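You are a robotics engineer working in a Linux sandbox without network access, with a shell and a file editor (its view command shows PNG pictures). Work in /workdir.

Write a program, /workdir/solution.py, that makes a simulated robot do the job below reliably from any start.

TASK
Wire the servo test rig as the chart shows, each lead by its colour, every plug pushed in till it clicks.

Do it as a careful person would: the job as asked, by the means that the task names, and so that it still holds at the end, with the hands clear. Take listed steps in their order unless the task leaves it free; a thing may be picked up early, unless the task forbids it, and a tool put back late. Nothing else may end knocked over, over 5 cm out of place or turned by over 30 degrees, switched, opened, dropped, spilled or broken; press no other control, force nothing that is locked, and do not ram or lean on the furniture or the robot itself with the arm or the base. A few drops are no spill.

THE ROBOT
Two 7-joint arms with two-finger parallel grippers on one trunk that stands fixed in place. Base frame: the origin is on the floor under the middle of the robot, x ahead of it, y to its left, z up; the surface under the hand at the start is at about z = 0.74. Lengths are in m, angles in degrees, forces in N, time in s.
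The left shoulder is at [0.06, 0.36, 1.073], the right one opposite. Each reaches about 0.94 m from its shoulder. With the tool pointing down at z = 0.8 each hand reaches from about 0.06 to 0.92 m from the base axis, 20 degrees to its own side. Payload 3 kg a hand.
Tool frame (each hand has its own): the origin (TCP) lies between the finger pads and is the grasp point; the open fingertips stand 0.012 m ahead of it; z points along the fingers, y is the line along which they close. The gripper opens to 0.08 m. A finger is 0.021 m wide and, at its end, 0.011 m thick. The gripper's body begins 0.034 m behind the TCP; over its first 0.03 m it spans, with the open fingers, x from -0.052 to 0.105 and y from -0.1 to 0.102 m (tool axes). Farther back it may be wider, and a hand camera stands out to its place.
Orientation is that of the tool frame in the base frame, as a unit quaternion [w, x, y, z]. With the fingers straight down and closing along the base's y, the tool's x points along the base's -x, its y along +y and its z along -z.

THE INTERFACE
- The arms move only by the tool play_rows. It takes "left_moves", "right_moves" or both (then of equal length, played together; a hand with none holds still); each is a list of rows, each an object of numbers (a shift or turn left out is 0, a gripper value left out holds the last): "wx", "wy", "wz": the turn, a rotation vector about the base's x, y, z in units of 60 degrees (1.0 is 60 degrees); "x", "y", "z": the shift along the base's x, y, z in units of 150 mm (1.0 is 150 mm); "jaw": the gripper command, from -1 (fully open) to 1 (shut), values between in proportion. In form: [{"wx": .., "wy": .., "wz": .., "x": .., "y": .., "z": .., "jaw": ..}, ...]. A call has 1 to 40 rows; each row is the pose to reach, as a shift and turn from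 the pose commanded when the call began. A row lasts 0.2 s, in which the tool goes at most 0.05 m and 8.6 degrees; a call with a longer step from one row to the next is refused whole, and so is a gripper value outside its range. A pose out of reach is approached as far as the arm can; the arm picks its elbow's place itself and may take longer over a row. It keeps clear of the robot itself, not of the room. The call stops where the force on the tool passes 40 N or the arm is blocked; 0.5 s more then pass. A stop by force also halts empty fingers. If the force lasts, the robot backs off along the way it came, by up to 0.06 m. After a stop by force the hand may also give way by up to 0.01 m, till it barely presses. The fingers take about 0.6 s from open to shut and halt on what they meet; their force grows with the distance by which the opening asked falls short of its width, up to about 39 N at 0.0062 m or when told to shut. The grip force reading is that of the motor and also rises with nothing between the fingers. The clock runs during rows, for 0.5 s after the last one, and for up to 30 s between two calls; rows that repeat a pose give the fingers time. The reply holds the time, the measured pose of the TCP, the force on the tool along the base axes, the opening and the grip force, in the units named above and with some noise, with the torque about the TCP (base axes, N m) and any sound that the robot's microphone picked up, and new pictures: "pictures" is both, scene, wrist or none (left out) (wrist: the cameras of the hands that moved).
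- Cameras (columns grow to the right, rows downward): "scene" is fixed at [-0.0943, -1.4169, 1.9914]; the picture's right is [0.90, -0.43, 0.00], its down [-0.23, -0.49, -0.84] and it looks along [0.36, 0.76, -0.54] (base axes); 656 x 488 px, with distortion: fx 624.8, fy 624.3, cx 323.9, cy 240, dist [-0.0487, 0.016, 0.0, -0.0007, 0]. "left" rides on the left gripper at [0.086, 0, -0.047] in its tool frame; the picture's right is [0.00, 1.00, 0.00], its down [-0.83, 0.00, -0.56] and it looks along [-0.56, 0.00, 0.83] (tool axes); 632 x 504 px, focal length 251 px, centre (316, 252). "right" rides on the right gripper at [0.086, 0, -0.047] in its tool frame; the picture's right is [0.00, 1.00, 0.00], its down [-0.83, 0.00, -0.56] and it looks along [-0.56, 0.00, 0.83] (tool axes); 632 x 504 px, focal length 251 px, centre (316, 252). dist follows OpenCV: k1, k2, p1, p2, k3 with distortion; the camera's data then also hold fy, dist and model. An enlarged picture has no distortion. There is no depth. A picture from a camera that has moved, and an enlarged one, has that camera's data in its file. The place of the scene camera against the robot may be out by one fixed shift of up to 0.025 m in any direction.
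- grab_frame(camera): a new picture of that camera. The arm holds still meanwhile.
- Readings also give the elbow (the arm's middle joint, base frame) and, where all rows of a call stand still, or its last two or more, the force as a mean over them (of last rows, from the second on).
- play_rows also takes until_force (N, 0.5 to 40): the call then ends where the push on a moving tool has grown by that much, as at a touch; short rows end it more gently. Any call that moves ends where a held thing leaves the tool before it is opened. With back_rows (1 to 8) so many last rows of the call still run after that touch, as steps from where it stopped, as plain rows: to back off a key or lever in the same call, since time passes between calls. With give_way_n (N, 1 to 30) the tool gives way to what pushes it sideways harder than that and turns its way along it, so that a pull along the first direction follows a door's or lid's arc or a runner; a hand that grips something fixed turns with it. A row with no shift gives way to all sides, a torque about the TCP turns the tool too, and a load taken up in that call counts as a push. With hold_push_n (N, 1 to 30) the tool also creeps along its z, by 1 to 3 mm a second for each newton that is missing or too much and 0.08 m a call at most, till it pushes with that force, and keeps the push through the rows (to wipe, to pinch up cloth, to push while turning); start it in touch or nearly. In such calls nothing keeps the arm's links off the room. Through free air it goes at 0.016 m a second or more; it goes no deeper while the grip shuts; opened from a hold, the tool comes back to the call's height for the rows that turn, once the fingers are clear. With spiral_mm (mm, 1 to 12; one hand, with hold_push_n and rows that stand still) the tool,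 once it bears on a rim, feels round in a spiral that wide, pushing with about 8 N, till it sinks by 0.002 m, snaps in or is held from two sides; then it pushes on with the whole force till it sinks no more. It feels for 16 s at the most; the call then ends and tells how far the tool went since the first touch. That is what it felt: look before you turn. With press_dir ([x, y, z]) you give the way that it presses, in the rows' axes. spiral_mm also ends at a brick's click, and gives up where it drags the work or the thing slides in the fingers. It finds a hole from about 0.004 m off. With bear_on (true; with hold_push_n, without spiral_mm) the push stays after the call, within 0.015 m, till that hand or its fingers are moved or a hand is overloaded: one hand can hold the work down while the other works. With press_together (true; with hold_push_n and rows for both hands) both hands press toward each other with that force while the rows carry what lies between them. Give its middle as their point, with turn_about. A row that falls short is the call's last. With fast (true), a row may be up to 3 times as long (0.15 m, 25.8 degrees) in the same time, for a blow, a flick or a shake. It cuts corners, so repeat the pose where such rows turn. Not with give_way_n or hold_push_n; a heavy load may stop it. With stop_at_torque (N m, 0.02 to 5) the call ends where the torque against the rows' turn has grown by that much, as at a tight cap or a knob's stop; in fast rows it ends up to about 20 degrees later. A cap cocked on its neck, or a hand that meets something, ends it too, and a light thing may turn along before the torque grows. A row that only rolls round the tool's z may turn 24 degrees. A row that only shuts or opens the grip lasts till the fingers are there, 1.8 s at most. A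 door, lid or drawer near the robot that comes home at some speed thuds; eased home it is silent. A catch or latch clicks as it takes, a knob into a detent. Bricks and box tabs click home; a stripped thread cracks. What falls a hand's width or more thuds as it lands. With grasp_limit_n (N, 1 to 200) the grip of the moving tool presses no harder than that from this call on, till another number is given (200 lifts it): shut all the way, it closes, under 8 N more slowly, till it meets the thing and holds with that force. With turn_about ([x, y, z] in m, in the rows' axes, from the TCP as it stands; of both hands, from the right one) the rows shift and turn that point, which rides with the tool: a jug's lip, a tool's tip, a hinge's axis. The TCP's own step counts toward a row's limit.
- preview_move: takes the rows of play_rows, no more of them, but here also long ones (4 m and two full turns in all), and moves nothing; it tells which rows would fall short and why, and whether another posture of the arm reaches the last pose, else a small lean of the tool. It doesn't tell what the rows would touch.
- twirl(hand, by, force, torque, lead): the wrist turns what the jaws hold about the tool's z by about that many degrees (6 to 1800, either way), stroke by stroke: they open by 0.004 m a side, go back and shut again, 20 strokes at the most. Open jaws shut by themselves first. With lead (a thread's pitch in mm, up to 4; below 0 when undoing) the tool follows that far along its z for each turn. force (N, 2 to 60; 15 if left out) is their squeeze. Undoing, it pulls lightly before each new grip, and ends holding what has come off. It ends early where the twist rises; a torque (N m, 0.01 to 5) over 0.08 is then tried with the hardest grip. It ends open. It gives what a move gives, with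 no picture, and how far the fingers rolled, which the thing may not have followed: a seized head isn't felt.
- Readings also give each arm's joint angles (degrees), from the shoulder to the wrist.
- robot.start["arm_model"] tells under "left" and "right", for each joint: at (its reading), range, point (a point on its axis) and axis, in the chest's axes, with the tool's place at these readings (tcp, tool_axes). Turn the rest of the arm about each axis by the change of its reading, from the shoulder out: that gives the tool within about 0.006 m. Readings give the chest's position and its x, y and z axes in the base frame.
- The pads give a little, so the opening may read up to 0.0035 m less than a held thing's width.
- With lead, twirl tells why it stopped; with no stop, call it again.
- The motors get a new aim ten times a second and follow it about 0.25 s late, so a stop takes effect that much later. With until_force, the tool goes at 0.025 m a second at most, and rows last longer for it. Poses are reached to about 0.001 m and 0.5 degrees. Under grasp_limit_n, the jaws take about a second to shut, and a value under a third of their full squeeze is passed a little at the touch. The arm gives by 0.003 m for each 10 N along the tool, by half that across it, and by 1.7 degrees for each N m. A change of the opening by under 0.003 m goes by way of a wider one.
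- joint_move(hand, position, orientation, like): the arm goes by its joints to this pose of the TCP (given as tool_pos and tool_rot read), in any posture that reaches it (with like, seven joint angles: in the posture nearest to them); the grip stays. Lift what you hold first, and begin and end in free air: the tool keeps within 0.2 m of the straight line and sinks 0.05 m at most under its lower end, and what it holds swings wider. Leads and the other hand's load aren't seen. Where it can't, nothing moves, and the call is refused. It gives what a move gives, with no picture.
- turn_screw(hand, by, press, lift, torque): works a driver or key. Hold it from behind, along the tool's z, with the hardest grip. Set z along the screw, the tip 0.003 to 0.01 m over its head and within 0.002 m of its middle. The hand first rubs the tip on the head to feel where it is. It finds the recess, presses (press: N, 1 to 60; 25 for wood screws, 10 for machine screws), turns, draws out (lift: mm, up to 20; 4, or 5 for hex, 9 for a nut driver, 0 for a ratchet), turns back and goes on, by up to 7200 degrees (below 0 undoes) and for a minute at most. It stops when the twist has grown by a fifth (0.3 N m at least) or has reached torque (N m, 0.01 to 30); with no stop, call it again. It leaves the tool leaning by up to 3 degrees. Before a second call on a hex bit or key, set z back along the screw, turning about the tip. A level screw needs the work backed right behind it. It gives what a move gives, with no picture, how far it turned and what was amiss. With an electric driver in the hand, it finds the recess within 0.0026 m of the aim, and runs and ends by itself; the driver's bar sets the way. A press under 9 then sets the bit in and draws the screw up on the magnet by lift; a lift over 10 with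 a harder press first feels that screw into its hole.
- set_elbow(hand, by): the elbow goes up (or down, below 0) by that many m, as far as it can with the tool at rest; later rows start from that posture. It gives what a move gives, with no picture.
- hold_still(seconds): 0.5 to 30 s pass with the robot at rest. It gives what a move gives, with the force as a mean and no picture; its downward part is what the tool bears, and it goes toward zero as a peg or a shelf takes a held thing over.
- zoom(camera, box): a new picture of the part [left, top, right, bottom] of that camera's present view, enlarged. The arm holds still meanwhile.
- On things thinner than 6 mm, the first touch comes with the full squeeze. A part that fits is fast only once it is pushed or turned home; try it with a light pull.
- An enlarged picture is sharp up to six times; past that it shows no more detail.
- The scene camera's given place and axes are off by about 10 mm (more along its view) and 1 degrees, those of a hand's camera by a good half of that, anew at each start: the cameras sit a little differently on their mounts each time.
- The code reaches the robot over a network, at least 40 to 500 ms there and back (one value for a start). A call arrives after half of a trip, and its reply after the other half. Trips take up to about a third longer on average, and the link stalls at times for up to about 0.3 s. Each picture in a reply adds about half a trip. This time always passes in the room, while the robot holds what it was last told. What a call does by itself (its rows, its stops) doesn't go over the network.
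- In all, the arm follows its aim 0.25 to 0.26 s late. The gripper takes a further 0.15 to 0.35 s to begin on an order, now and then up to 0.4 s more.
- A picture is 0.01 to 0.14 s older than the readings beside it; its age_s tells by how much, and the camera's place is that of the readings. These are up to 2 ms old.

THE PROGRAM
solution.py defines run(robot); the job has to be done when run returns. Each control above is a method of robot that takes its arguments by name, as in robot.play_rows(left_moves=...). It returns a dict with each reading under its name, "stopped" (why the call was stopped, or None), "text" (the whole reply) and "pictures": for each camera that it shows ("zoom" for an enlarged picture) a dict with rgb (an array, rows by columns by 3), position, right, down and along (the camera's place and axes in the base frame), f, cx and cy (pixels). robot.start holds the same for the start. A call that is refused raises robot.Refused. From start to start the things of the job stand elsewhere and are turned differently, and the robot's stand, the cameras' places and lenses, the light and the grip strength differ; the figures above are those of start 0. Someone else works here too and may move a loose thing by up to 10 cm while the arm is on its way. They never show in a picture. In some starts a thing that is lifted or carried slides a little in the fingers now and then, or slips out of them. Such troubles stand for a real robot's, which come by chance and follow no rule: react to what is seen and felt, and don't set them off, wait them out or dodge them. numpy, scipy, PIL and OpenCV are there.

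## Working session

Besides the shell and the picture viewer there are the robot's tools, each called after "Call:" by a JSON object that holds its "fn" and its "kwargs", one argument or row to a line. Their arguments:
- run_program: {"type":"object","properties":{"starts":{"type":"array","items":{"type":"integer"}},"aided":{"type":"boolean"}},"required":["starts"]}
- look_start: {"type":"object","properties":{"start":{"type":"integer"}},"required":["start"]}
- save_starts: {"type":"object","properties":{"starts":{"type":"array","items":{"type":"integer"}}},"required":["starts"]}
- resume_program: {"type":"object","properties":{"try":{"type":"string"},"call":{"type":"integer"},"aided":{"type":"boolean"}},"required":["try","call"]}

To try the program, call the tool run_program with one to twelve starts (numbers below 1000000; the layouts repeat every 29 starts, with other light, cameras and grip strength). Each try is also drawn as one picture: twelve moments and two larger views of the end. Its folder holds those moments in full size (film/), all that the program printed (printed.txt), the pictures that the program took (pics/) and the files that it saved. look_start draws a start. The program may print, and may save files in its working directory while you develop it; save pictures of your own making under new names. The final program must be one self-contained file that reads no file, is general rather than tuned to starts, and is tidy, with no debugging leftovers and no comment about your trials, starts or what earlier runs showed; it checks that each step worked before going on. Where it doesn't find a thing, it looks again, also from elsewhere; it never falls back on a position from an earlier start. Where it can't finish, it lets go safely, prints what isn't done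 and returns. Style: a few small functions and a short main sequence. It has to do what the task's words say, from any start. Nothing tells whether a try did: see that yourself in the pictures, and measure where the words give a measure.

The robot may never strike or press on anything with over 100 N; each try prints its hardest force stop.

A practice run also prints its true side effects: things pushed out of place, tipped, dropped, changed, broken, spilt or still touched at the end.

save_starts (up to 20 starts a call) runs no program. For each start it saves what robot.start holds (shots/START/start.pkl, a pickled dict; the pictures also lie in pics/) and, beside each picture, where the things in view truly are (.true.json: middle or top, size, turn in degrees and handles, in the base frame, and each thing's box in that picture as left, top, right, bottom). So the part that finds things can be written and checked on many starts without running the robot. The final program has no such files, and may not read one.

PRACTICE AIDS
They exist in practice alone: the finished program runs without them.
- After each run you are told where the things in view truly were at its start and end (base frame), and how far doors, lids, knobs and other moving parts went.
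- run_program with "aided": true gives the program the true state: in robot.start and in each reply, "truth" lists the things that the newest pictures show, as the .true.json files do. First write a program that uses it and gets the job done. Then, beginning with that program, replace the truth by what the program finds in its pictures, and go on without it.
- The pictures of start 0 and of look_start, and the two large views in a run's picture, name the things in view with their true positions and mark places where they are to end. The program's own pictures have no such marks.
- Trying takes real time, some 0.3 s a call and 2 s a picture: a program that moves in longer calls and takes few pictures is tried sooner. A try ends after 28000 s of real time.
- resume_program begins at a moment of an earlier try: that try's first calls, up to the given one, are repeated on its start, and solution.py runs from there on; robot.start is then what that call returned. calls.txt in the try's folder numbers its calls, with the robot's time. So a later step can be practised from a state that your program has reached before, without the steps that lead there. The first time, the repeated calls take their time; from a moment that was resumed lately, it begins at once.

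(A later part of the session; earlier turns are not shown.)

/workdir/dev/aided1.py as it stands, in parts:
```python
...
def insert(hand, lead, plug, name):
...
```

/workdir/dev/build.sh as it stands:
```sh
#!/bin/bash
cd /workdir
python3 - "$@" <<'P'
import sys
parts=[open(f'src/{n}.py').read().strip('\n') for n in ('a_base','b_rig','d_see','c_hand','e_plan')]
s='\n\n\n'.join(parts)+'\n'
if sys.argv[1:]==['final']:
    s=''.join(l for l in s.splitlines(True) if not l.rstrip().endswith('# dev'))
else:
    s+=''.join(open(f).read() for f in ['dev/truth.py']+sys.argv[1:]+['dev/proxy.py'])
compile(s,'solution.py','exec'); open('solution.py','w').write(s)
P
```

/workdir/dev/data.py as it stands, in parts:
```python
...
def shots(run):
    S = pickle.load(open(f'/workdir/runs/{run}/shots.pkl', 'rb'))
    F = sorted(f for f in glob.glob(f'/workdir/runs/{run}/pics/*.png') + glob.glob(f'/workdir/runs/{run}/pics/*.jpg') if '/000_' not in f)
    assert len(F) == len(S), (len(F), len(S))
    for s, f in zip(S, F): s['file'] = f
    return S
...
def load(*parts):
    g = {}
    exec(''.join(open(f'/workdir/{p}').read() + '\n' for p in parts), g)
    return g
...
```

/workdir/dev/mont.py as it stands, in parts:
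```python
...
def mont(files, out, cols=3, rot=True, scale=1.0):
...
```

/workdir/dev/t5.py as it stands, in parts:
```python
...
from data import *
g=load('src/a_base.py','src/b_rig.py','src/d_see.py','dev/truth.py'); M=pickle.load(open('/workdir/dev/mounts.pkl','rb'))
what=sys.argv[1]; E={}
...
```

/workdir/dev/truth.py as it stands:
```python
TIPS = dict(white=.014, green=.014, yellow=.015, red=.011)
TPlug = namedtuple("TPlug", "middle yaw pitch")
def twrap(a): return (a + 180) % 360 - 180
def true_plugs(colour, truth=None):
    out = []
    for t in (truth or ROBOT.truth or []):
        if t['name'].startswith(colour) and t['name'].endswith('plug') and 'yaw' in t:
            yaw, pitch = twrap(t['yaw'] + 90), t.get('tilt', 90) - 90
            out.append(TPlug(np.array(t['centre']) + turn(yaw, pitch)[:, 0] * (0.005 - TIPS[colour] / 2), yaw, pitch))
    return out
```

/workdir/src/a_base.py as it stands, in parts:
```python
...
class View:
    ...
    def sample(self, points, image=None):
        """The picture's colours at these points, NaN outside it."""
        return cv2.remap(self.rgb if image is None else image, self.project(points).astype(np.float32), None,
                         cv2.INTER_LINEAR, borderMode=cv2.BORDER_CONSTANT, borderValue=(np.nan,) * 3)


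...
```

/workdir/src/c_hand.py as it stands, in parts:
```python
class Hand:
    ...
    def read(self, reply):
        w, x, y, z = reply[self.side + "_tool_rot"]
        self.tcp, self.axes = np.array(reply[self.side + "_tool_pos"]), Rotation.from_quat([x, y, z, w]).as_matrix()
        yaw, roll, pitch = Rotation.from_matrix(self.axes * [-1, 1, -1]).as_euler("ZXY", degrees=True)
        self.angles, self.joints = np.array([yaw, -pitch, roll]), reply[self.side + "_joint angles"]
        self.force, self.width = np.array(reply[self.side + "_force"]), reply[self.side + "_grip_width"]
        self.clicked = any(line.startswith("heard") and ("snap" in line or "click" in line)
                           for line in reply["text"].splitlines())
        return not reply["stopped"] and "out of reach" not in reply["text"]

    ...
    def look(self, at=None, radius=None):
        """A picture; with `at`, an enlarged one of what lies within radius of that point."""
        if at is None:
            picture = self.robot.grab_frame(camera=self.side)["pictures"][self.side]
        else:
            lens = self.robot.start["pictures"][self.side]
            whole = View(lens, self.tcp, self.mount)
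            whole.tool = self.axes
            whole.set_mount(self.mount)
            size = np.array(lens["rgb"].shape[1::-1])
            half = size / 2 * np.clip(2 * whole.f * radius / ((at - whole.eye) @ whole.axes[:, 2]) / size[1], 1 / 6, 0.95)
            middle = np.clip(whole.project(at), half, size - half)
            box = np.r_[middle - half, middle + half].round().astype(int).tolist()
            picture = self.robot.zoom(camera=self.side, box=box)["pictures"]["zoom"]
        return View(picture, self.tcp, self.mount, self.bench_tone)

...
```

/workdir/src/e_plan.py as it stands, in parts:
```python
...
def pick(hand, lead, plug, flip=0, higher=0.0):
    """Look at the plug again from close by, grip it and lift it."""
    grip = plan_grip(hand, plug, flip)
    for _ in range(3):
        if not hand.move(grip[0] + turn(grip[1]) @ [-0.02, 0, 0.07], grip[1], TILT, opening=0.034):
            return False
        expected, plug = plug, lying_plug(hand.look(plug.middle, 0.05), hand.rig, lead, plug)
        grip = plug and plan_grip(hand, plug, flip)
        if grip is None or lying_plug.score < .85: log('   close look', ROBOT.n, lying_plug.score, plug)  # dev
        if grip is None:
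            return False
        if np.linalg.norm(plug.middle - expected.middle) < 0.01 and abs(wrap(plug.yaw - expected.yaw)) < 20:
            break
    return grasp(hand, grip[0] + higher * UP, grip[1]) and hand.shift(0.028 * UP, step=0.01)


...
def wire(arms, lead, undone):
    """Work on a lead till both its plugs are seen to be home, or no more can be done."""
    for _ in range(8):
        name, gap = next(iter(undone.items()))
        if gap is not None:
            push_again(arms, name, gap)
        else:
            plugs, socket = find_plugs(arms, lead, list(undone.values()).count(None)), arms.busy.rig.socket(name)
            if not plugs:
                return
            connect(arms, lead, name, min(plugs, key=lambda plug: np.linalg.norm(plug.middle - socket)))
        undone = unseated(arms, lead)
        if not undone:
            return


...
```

```bash
cd /workdir; head -90 runs/011_start41/log.txt | cut -c1-220; ls runs/011_start41
```

```text
calib left [0.762, 0.0635, 0.782, 0.0] 35 [0.7651, 0.0649, 0.7809, 0.0238] [-0.0028, 0.001, 0.0003, 0.005, -0.0093, 0.0018]
calib right [0.765, 0.0785, 0.782, 0.0] 44 [0.7645, 0.0651, 0.7822, 0.1173] [-0.0049, -0.0052, -0.0011, -0.0023, -0.0065, 0.0003]
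find 33 green 2 [(0.99, -87, -198, -34), (0.99, -128, -232, -34)]
   grasp 38 right [0.6744, -0.1318, 0.7592] yaw -34.2512 ok True [-0.0, -0.0009, -0.0002] width 0.0151
find 48 green 2 [(0.99, -210, -183, -31), (0.94, -281, -164, 27)]
   grasp 53 right [0.5516, -0.117, 0.7592] yaw -30.994 ok True [0.0005, 0.0002, -0.0004] width 0.0151
find 62 white 2 [(0.99, -197, -102, 63), (0.99, -148, -120, 61)]
   grasp 67 right [0.6145, -0.0586, 0.7592] yaw 61.3473 ok True [0.0001, 0.0005, -0.0006] width 0.0151
find 78 red 2 [(0.99, -160, 61, -13), (0.97, -143, 109, -14)]
   grasp 83 left [0.6034, 0.1254, 0.7579] yaw -14.179 ok True [-0.001, -0.0005, 0.0003] width 0.0151
find 93 red 2 [(0.99, -289, 94, -79), (0.99, -169, 123, -46)]
   grasp 98 left [0.5959, 0.189, 0.7579] yaw -46.2675 ok True [-0.0004, 0.0004, 0.0004] width 0.0149
find 108 yellow 2 [(0.98, -92, 28, -19), (0.99, -74, 76, -14)]
   grasp 113 left [0.6888, 0.1405, 0.7579] yaw -13.6881 ok True [0.0004, -0.0004, -0.0003] width 0.0154
find 123 yellow 2 [(0.98, -102, 35, -29), (0.99, -180, 270, 70)]
   grasp 128 left [0.6624, 0.1006, 0.7549] yaw -29.32 ok True [0.0002, 0.0007, -0.0005] width 0.0152
   held 132 left 0.9848 0.0152 16.7051 [0.0021, -0.0001, -0.0069]
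   push 136 controller STOP True [-0.0022, 0.0003, 0.0007] 0.0152
gaps 141 yellow [(True, [1.0, 1.69]), (False, [0.0, -14.11])]
find 143 yellow 1 [(0.98, -175, 241, 89)]
   grasp 148 left [0.5907, 0.3029, 0.7549] yaw 89.5452 ok True [-0.0003, -0.0012, 0.0007] width 0.0154
   held 152 left 0.9838 0.0154 16.6797 [0.0028, -0.0002, -0.0079]
   push 155 emergency stop OUT True [-0.0031, -0.0001, 0.0007] 0.0154
gaps 160 yellow [(True, [1.0, 1.56]), (True, [0.99, 1.65])]
find 163 white 2 [(0.99, -208, -115, 46), (0.99, -178, -342, -38)]
   grasp 168 right [0.555, -0.0533, 0.7562] yaw 46.1036 ok True [-0.0003, 0.0005, 0.0011] width 0.0154
   held 172 right 0.9941 0.0151 15.6696 [0.0037, -0.0003, -0.0096]
   push 175 wrist servo IN True [-0.0009, 0.0, 0.0005] 0.0151
gaps 180 white [(True, [0.99, 1.63]), (False, [0.0, -15.02])]
find 182 white 1 [(0.99, -169, -337, -80)]
   grasp 187 right [0.5946, -0.2702, 0.7562] yaw -79.217 ok True [-0.0001, 0.0002, 0.0007] width 0.015
   held 191 right 0.997 0.015 15.6473 [0.0033, -0.0003, -0.0083]
   push 194 base servo OUT True [-0.0015, -0.0002, 0.0008] 0.015
gaps 199 white [(True, [0.99, 1.58]), (True, [1.0, 1.0])]
find 201 green 2 [(0.93, -273, -335, -127), (0.99, -215, -320, -55), (0.57, -228, -281, 48)]
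   grasp 206 right [0.5476, -0.2527, 0.7562] yaw -53.9552 ok True [-0.0001, 0.0002, -0.0003] width 0.0154
   held 210 right 0.9239 0.0149 2.421 [0.0017, -0.0002, -0.0119]
gaps 218 green [(False, [0.0, -15.05]), (False, [0.0, -15.07])]
find 221 green 2 [(0.98, -258, -43, 150), (0.97, -182, -57, 22), (0.63, -162, -106, 142), (0.59, -153, -113, 143)]
   grasp 226 right [0.5819, 0.0073, 0.7562] yaw 23.7607 ok True [-0.0007, -0.0005, 0.0004] width 0.0194
gaps 234 green [(False, [0.0, -14.99]), (False, [0.0, -15.01])]
find 236 green 2 [(0.98, -257, -45, 151), (0.97, -178, -60, 20), (0.64, -161, -109, 142)]
   grasp 241 right [0.5858, 0.0029, 0.7562] yaw 21.2357 ok True [0.0004, -0.0003, -0.0001] width 0.0155
   held 245 right 0.8423 0.0155 20.45 [0.0016, -0.0004, -0.0074]
   push 249 controller BUS True [-0.0008, 0.0002, -0.0001] 0.0154
gaps 254 green [(True, [1.0, 0.72]), (False, [0.0, -14.98])]
find 256 green 1 [(0.98, -74, 2, 153), (0.67, -18, -82, 108), (0.68, -22, -67, -76)]
   grasp 264 left [0.7008, 0.0538, 0.7579] yaw -24.1075 ok True [-0.0, -0.0005, -0.0007] width 0.015
   ! 267 ['left hand out of reach, approached as far as the arm can: row 12 (row 12: joint 7 at its end (1 is at the shoulder); short by 0.003 m and 2.0 degrees)']
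   ! 270 ['left hand out of reach, approached as far as the arm can: row 5 (row 5: the arm would meet the other arm; short by 0.004 m and 0.0 degrees)']
   ! 271 ['left hand out of reach, approached as far as the arm can: row 1 (row 1: the arm would meet the other arm; short by 0.019 m and 0.0 degrees)']
gaps 275 green [(True, [0.98, 2.58]), (False, [0.0, -15.06])]
find 277 green 1 [(0.99, -213, -176, -106)]
   grasp 282 right [0.5532, -0.1109, 0.7562] yaw -93.6098 ok True [-0.0005, -0.0003, 0.0003] width 0.0143
   held 286 right 0.922 0.0143 26.1036 [0.0044, -0.0, -0.0079]
   push 290 base servo IN False [-0.0114, -0.0032, 0.0044] 0.0142
   held 293 right 0.9061 0.0142 26.6835 [0.0039, -0.0002, -0.008]
   push 297 base servo IN False [-0.012, 0.0054, 0.0029] 0.0142
   held 300 right 0.9032 0.0142 27.4282 [0.0041, -0.0002, -0.0081]
   push 304 base servo IN False [-0.0119, 0.0037, 0.0043] 0.0142
gaps 313 green [(True, [0.97, 2.69]), (False, [0.0, -15.01])]
find 316 green 1 [(0.99, -191, -202, -36)]
   grasp 321 right [0.5718, -0.1361, 0.7562] yaw -36.2306 ok True [0.0001, -0.0006, 0.0001] width 0.0142
   held 325 right 0.8939 0.0142 15.8479 [0.0058, 0.0001, -0.0107]
   push 331 base servo IN False [-0.0096, -0.0025, 0.0046] 0.0142
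   held 334 right 0.8764 0.0142 12.8628 [0.0042, -0.0, -0.0097]
   push 340 base servo IN False [-0.0089, 0.0028, 0.0063] 0.0143
   held 343 right 0.929 0.0142 27.8603 [0.0043, -0.0001, -0.0107]
   push 348 base servo IN False [0.0036, -0.0018, 0.0113] 0.0142
gaps 357 green [(True, [0.98, 2.92]), (False, [0.0, -15.04])]
find 359 green 1 [(0.98, -206, -211, -50)]
   grasp 364 right [0.5576, -0.1446, 0.7562] yaw -49.5157 ok True [0.0001, 0.0003, 0.0001] width 0.0145
   held 368 right 0.8613 0.0145 12.5858 [0.0052, 0.0, -0.0118]
   push 371 base servo IN False [-0.0105, 0.0016, 0.0075] 0.0145
   held 374 right 0.8477 0.0145 12.9028 [0.0045, -0.0, -0.0118]
   push 380 base servo IN False [-0.0071, 0.0014, 0.005] 0.0145
   held 383 right 0.9302 0.0145 29.5556 [0.0055, -0.0, -0.0131]
gaps 391 green [(True, [0.98, 2.82]), (False, [0.0, -15.03])]
find 393 green 1 [(0.98, -202, -221, -54)]
   grasp 398 right [0.5612, -0.1547, 0.7562] yaw -53.5883 ok True [-0.0014, -0.0006, 0.0] width 0.0143
   held 402 right 0.9046 0.0143 20.5848 [0.0054, 0.0, -0.0106]
   push 405 base servo IN False [-0.0108, 0.0056, -0.0015] 0.0143
   held 408 right 0.8939 0.0143 11.6365 [0.0047, 0.0001, -0.011]
   push 414 base servo IN False [-0.006, 0.0013, 0.0052] 0.0143
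   held 417 right 0.9303 0.0143 29.579 [0.0049, -0.0001, -0.0109]
gaps 425 green [(True, [0.93, 3.28]), (False, [0.0, -15.0])]
find 429 red 2 [(0.99, -287, 97, -54), (0.99, -269, 360, 55)]
   grasp 434 left [0.4771, 0.1638, 0.7549] yaw -53.604 ok True [0.0005, 0.0001, 0.0001] width 0.0156
   held 438 left 0.9983 0.0156 16.9388 [0.0018, -0.0001, -0.0073]
   push 442 controller POWER True [-0.0027, -0.0001, 0.0008] 0.0155
calls.txt
film
film.png
log.txt
moves.txt
pics
printed.txt
shots.pkl
solution.py
```

```bash
cd /workdir; cat > dev/sv.py <<'E'
import sys; sys.path.insert(0,'/workdir/dev')
from data import *; from mont import mont
run=sys.argv[1]; ns=[int(a) for a in sys.argv[4:]]
S=shots(run)
F=[s['file'] for n in ns for s in S if s['n']==n]
mont(F,'/workdir/pics/m.png',int(sys.argv[2]),True,float(sys.argv[3]))
E
python3 dev/sv.py 011_start41 3 0.9 33 48 62 163 182 201 221 256 277
```

```text
(no output)
```

View /workdir/pics/m.png

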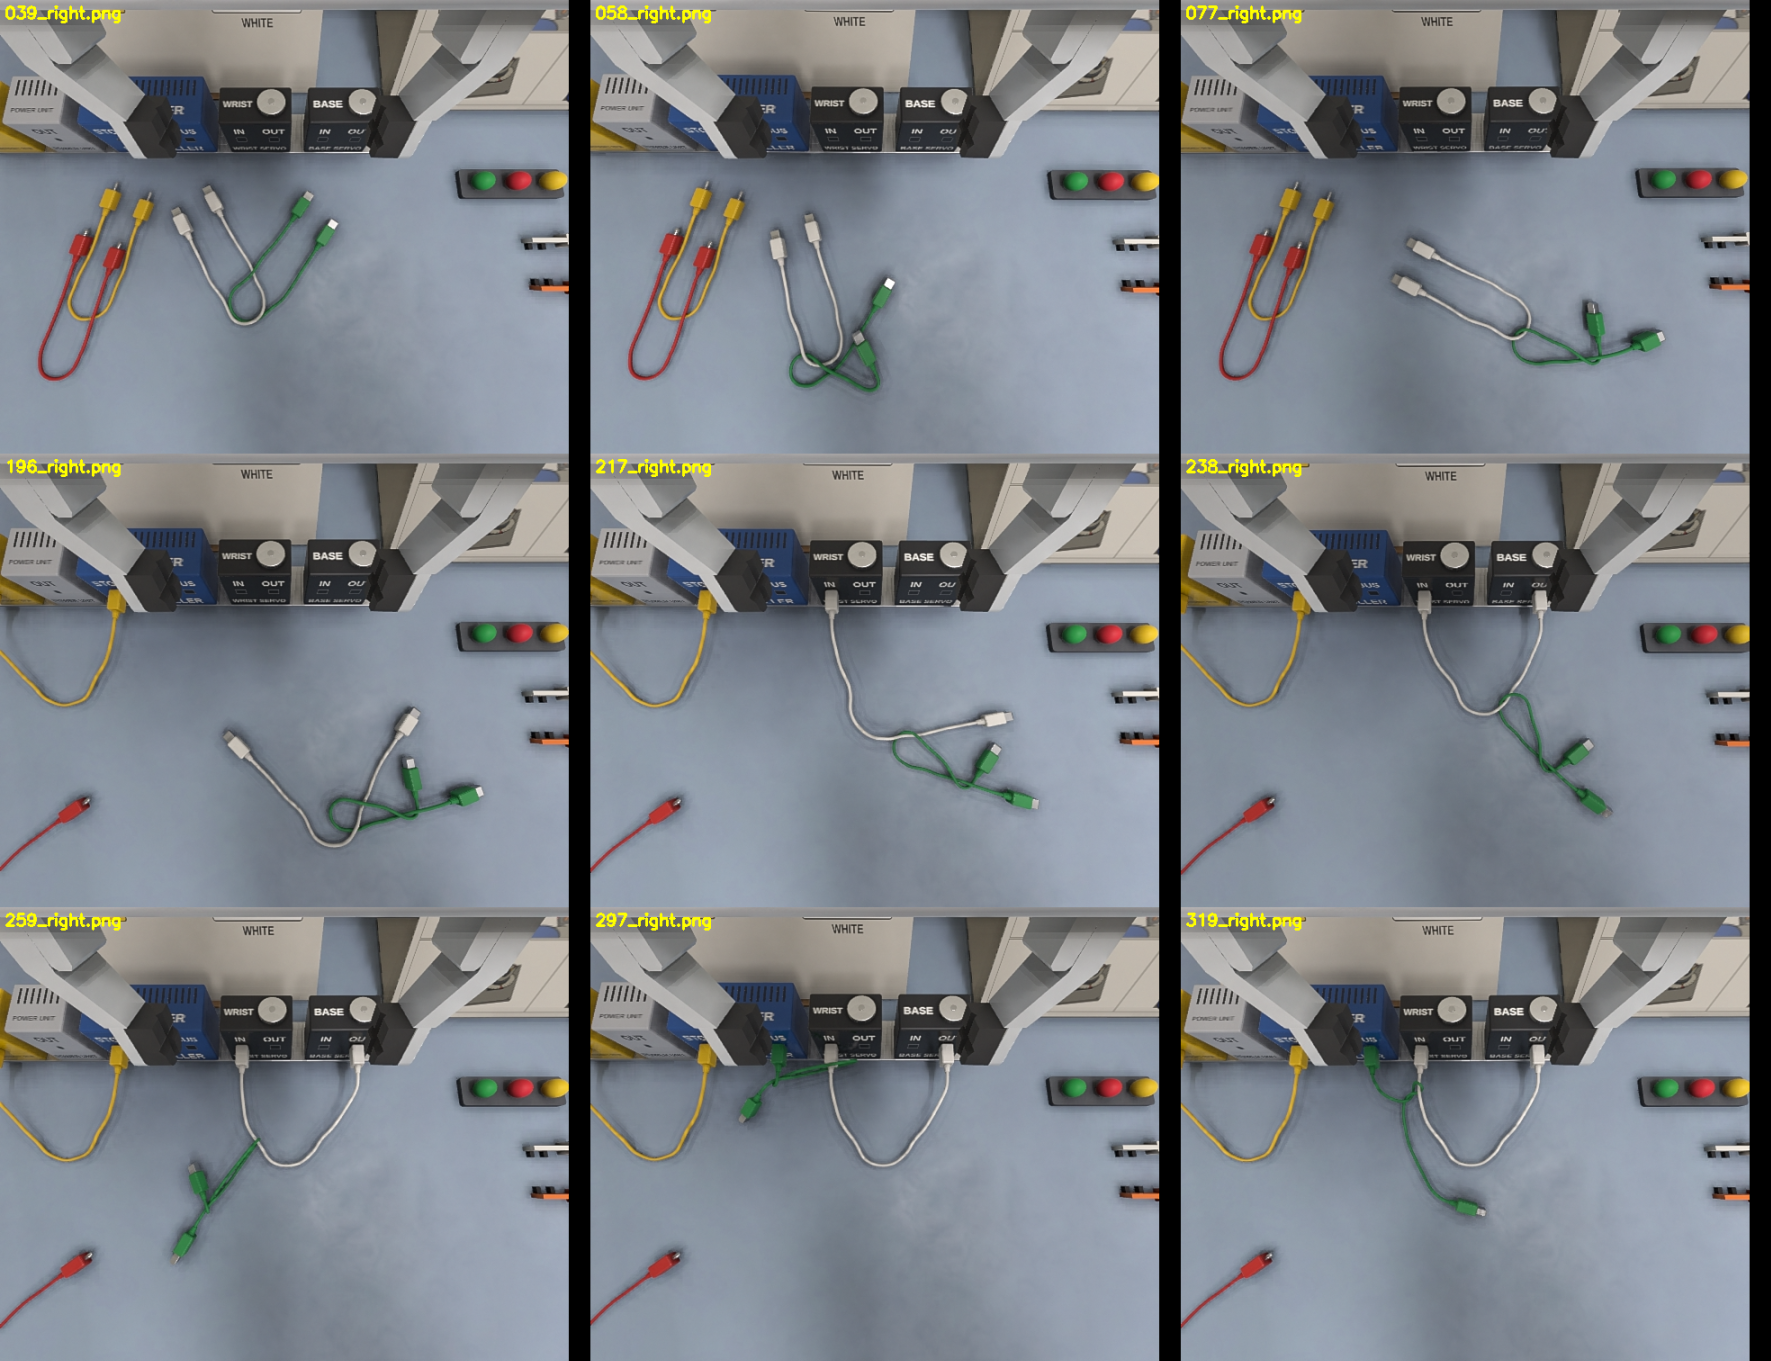

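```bash
cd /workdir; ls shots/0 shots/0/pics; cat > dev/tops.py <<'E'
import sys, pickle; sys.path.insert(0,'/workdir/dev')
from data import *
g=load('src/a_base.py')
def top(n, step=0.001):
    st=pickle.load(open(f'/workdir/shots/{n}/start.pkl','rb'))
    pts=g['grid'](np.array([0.6,0.06,0.744]),-np.eye(3)[0],-np.eye(3)[1],(0.19,0.36),step)
    best=None
    out=np.zeros(pts.shape,np.float32); dist=np.full(pts.shape[:2],9.)
    for side in ('left','right'):
        v=g['View'](st['pictures'][side],st[side+'_tool_pos'],np.zeros(6))
        im=v.sample(pts); d=np.abs(pts[...,1]-v.eye[1]); d[np.isnan(im[...,0])]=9
        m=d<dist; out[m]=im[m]; dist[m]=d[m]
    o=np.nan_to_num(out)[...,::-1].astype(np.uint8).copy()
    cv2.putText(o,str(n),(5,25),0,.9,(0,0,255),2)
    return o
ns=[int(a) for a in sys.argv[1:]]
ims=[top(n,0.0012) for n in ns]
while len(ims)%3: ims.append(np.zeros_like(ims[0]))
cv2.imwrite('/workdir/pics/m.png',np.vstack([np.hstack(ims[i:i+3]) for i in range(0,len(ims),3)]))
E
python3 dev/tops.py $(seq 0 14)
```

```text
shots/0:
pics
start.pkl

shots/0/pics:
000_left.json
000_left.png
000_left.true.json
000_right.json
000_right.png
000_right.true.json
000_scene.json
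000_scene.png
000_scene.true.json
```

View /workdir/pics/m.png

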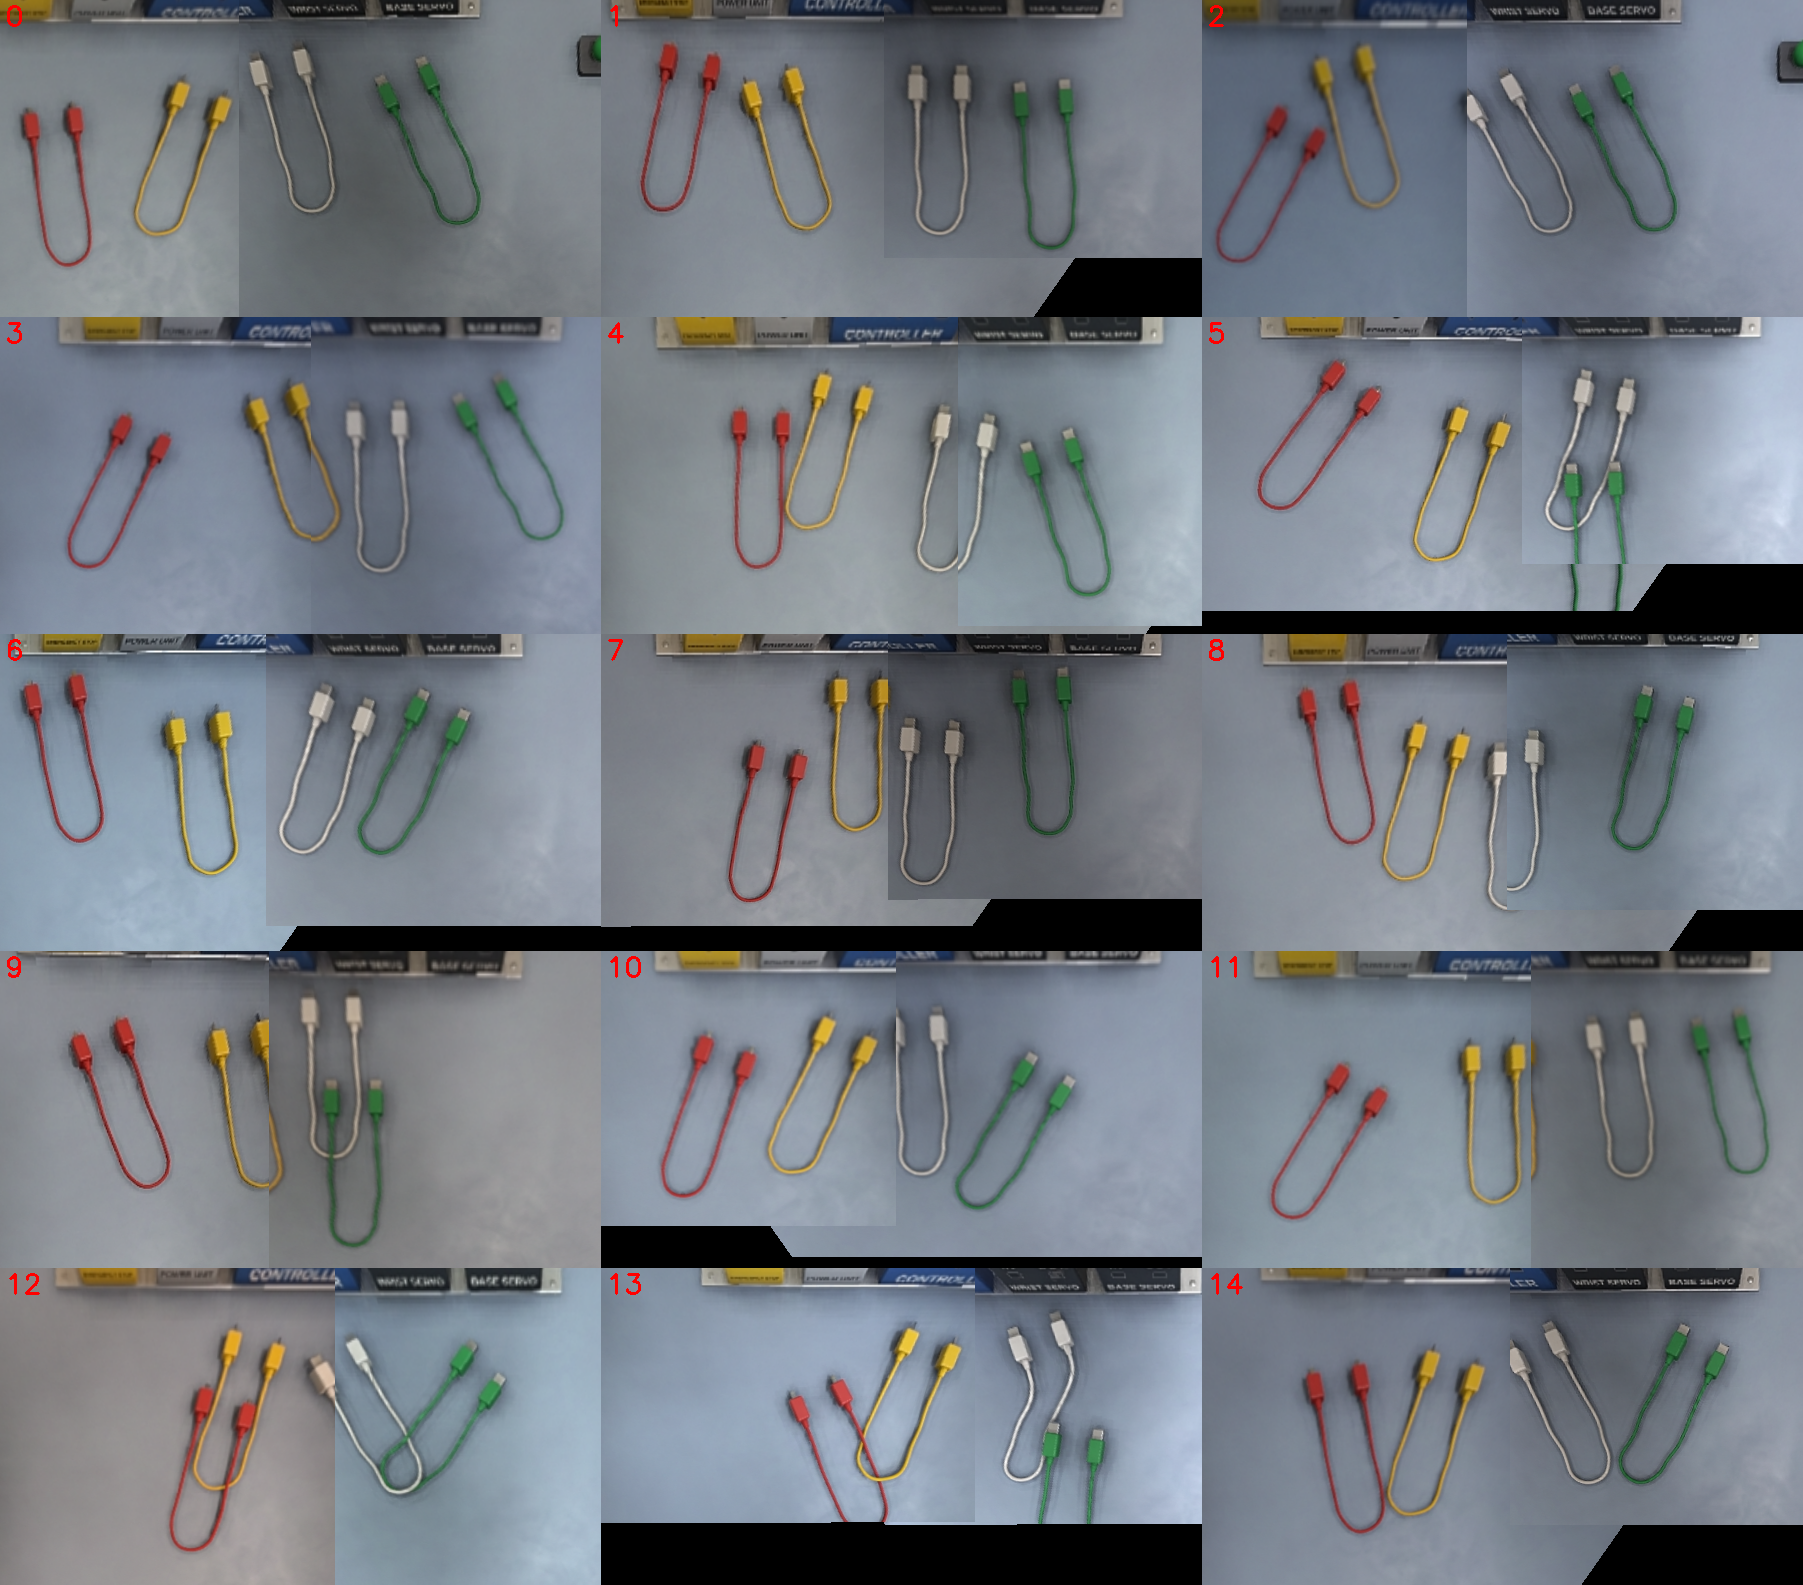

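```bash
cd /workdir; python3 dev/tops.py $(seq 15 28); cp pics/m.png pics/m2.png; python3 - <<'E'
import cv2, numpy as np
a=cv2.rotate(cv2.imread('/workdir/runs/011_start41/pics/039_right.png'),cv2.ROTATE_180)
import sys; sys.path.insert(0,'/workdir/dev')
from data import *
S=shots('011_start302'); f=[s for s in S if s['who'][1]=='survey'][0]['file']
b=cv2.rotate(cv2.imread(f),cv2.ROTATE_180)
o=np.hstack([cv2.resize(x[230:430,30:330],None,fx=3,fy=3,interpolation=cv2.INTER_CUBIC) for x in (a,b)])
cv2.imwrite('/workdir/pics/m.png',o)
E
```

```text
(no output)
```

View /workdir/pics/m.png

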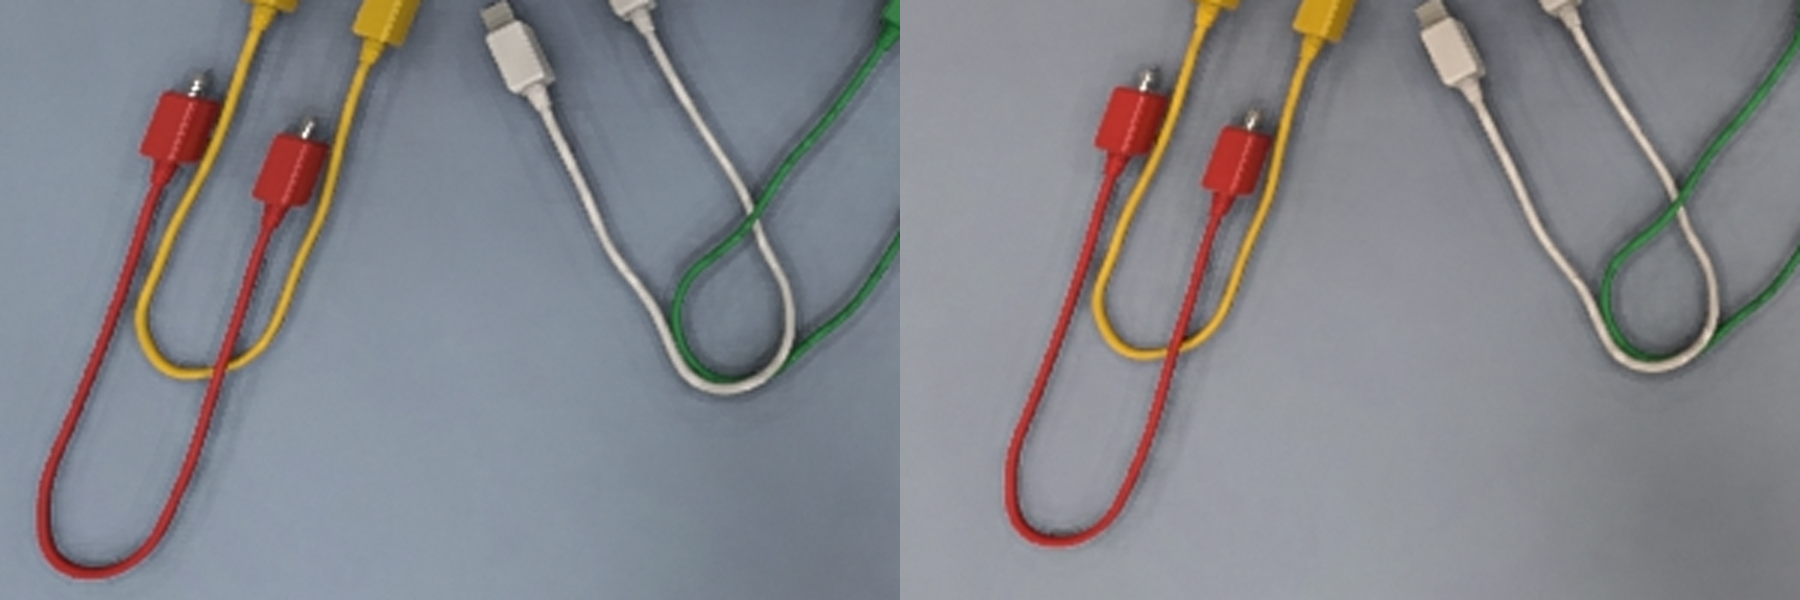

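View /workdir/pics/m2.png

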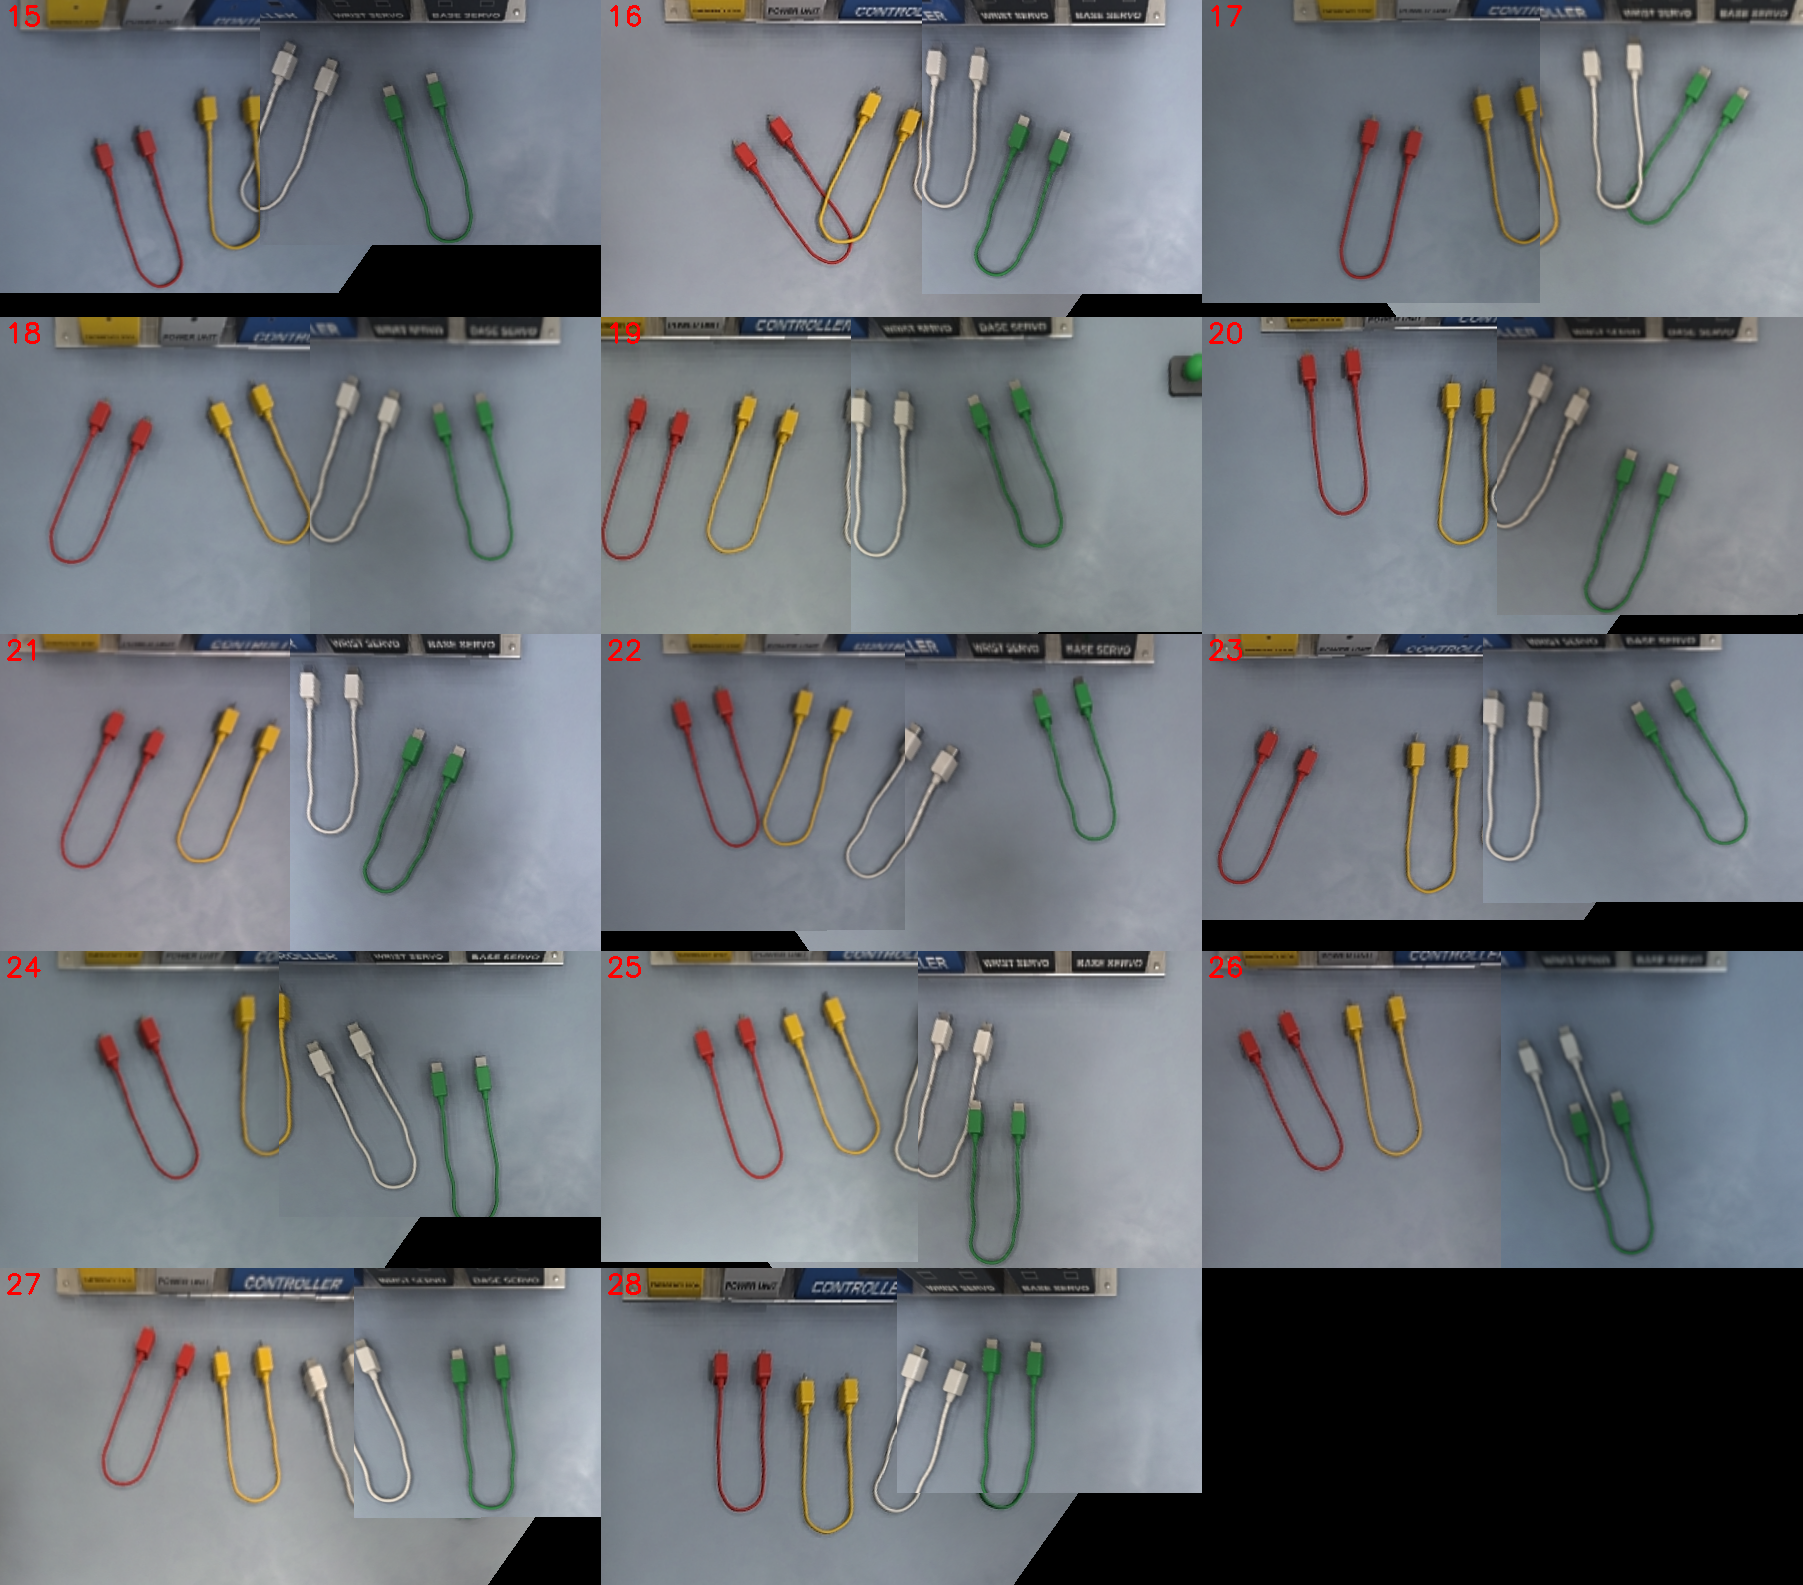

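```bash
cd /workdir; for r in 29 48 103 211; do echo == $r; grep -v '^calib' runs/011_start$r/log.txt | awk '/^find/{print substr($0,1,110)} /held|push|!|close|again|cable/{print substr($0,1,110)}' | grep -v '^find' | tr -s ' ' | cut -c1-80 | paste - - ; tail -1 runs/011_start$r/log.txt; done
```

```text
== 29
 held 131 left 0.9688 0.015 16.8797 [0.0037, -0.0005, -0.0076]	 push 137 controller STOP True [-0.0022, 0.0003, 0.0003] 0.015
 held 153 left 0.9308 0.0147 15.7239 [0.0026, -0.0005, -0.0084]	 push 159 emergency stop OUT True [-0.0018, 0.0005, 0.0006] 0.0147
 held 175 left 0.9951 0.0148 14.6444 [0.0025, -0.0004, -0.009]	 push 179 wrist servo IN True [-0.0006, -0.0, 0.0006] 0.0148
 close look 189 0.8161 Plug(middle=array([ 0.59222518, -0.14996923, 0.74751981])	 held 196 right 0.9978 0.0152 13.4399 [0.0074, -0.0001, -0.0076]
 push 202 base servo OUT True [0.0018, -0.0001, -0.0001] 0.0151	 held 219 left 1.0 0.015 16.2977 [0.0023, -0.0006, -0.0084]
 push 225 controller BUS True [-0.0015, 0.0002, 0.0002] 0.015	 held 242 right 0.9766 0.0151 14.0876 [0.0059, -0.0001, -0.008]
 push 248 base servo IN True [-0.0006, 0.0004, 0.0002] 0.015	 held 266 left 0.9982 0.0149 16.649 [0.002, -0.0005, -0.0062]
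 push 272 controller POWER True [-0.0027, 0.0001, 0.0004] 0.0149	 held 289 left 0.9985 0.0151 16.0666 [0.003, -0.0005, -0.006]
 push 295 power unit OUT True [-0.0022, 0.0005, 0.0008] 0.0151	
real time 645 calls 309 pictures 62 elbow 0.4768
== 48
 held 131 left 0.9992 0.015 17.3961 [0.0012, -0.0001, -0.0072]	 push 137 controller STOP True [-0.0028, 0.0002, 0.0007] 0.015
 held 153 left 0.984 0.0151 17.1981 [0.0021, -0.0002, -0.0075]	 push 157 emergency stop OUT True [-0.0025, -0.0004, 0.0007] 0.0151
 held 173 left 0.9973 0.0152 14.6857 [0.0035, -0.0002, -0.0087]	 push 179 wrist servo IN True [-0.0014, -0.0003, 0.0002] 0.0152
 held 196 right 0.9961 0.0152 14.3555 [0.0059, 0.0002, -0.0078]	 push 202 base servo OUT True [0.0008, -0.0003, -0.0002] 0.0151
 held 219 left 0.9991 0.015 16.2155 [0.0048, -0.0002, -0.008]	 push 224 controller BUS True [-0.0016, -0.0003, 0.0003] 0.015
 held 241 right 0.9907 0.0152 15.35 [0.0051, 0.0002, -0.0082]	 push 246 base servo IN True [-0.0004, -0.0003, -0.0001] 0.0151
 held 264 left 0.9998 0.0152 16.8317 [0.002, -0.0001, -0.0083]	 push 270 controller POWER True [-0.0033, -0.0001, 0.0007] 0.0147
 held 287 left 0.9999 0.0149 16.9035 [0.0024, -0.0003, -0.007]	 push 290 power unit OUT True [-0.0029, -0.0004, 0.001] 0.0149
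real time 693 calls 304 pictures 62 elbow 0.4458
== 103
 held 133 left 0.9694 0.0151 16.2285 [0.0021, 0.0, -0.0065]	 push 139 controller STOP True [-0.002, -0.0001, 0.0008] 0.0151
 held 155 left 0.9607 0.0155 16.2288 [0.001, -0.0001, -0.0086]	 push 159 emergency stop OUT True [-0.0019, -0.0, 0.0008] 0.0154
 held 176 right 0.9813 0.0153 16.012 [0.0041, -0.0006, -0.01]	 push 182 wrist servo IN True [0.0006, 0.0005, 0.0002] 0.0153
 held 198 right 0.9792 0.0153 14.1163 [0.0059, -0.0006, -0.009]	 push 204 base servo OUT True [0.0008, 0.0006, 0.0001] 0.0149
 held 220 right 0.9971 0.0152 15.6075 [0.0026, -0.0006, -0.0086]	 push 226 controller BUS True [-0.0006, 0.0006, 0.0003] 0.0152
 held 242 right 0.9999 0.0153 15.6397 [0.0052, -0.0006, -0.0085]	 push 248 base servo IN True [-0.0013, -0.0, 0.0005] 0.0152
 held 266 left 0.9994 0.0153 16.8869 [0.0024, 0.0001, -0.0074]	 push 270 controller POWER True [-0.0022, 0.0002, 0.0004] 0.0152
 held 286 left 0.9996 0.015 17.2811 [0.0012, 0.0, -0.0084]	 push 291 power unit OUT True [-0.002, -0.0001, 0.0008] 0.015
real time 645 calls 308 pictures 62 elbow 0.4218
== 211
 held 133 left 0.9652 0.015 15.8878 [0.0022, 0.0001, -0.0065]	 push 139 controller STOP True [-0.0022, -0.0002, 0.0006] 0.015
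 held 155 left 0.9812 0.0149 17.2911 [0.002, 0.0, -0.0065]	 push 158 emergency stop OUT True [-0.0031, -0.0001, 0.0007] 0.0149
 held 175 right 0.9777 0.0151 14.2275 [0.0051, 0.0001, -0.0087]	 push 180 wrist servo IN True [0.0, 0.0004, 0.0004] 0.0151
 held 196 right 0.9825 0.0151 15.3015 [0.0044, 0.0001, -0.0075]	 push 200 base servo OUT True [0.0006, -0.0001, -0.0] 0.0151
 held 216 right 0.9993 0.0152 14.4915 [0.0037, -0.0001, -0.0085]	 push 220 controller BUS True [-0.0011, 0.0003, 0.0004] 0.0152
 held 236 right 0.9985 0.015 15.3731 [0.0051, -0.0, -0.0078]	 push 239 base servo IN True [-0.0004, 0.0002, -0.0] 0.015
 held 257 left 0.9985 0.015 16.2795 [0.0035, 0.0002, -0.0066]	 push 262 controller POWER True [-0.0027, -0.0007, 0.001] 0.015
 held 278 left 0.999 0.0148 16.0529 [0.0029, 0.0001, -0.0077]	 push 281 power unit OUT True [-0.003, -0.0002, 0.0009] 0.0148
real time 636 calls 298 pictures 62 elbow 0.4089
```

```bash
cd /workdir; sed -i 's/    for _ in range(8):\n        name, gap/X/' src/e_plan.py; python3 - <<'E'
s=open('/workdir/src/e_plan.py').read()
s=s.replace("for _ in range(8):\n        name, gap","for _ in range(6):\n        name, gap")
s=s.replace("    for _ in range(3):\n        for lead, undone in todo","    for _ in range(2):\n        for lead, undone in todo")
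open('/workdir/src/e_plan.py','w').write(s)
E
dev/build.sh
```

```text
(no output)
```

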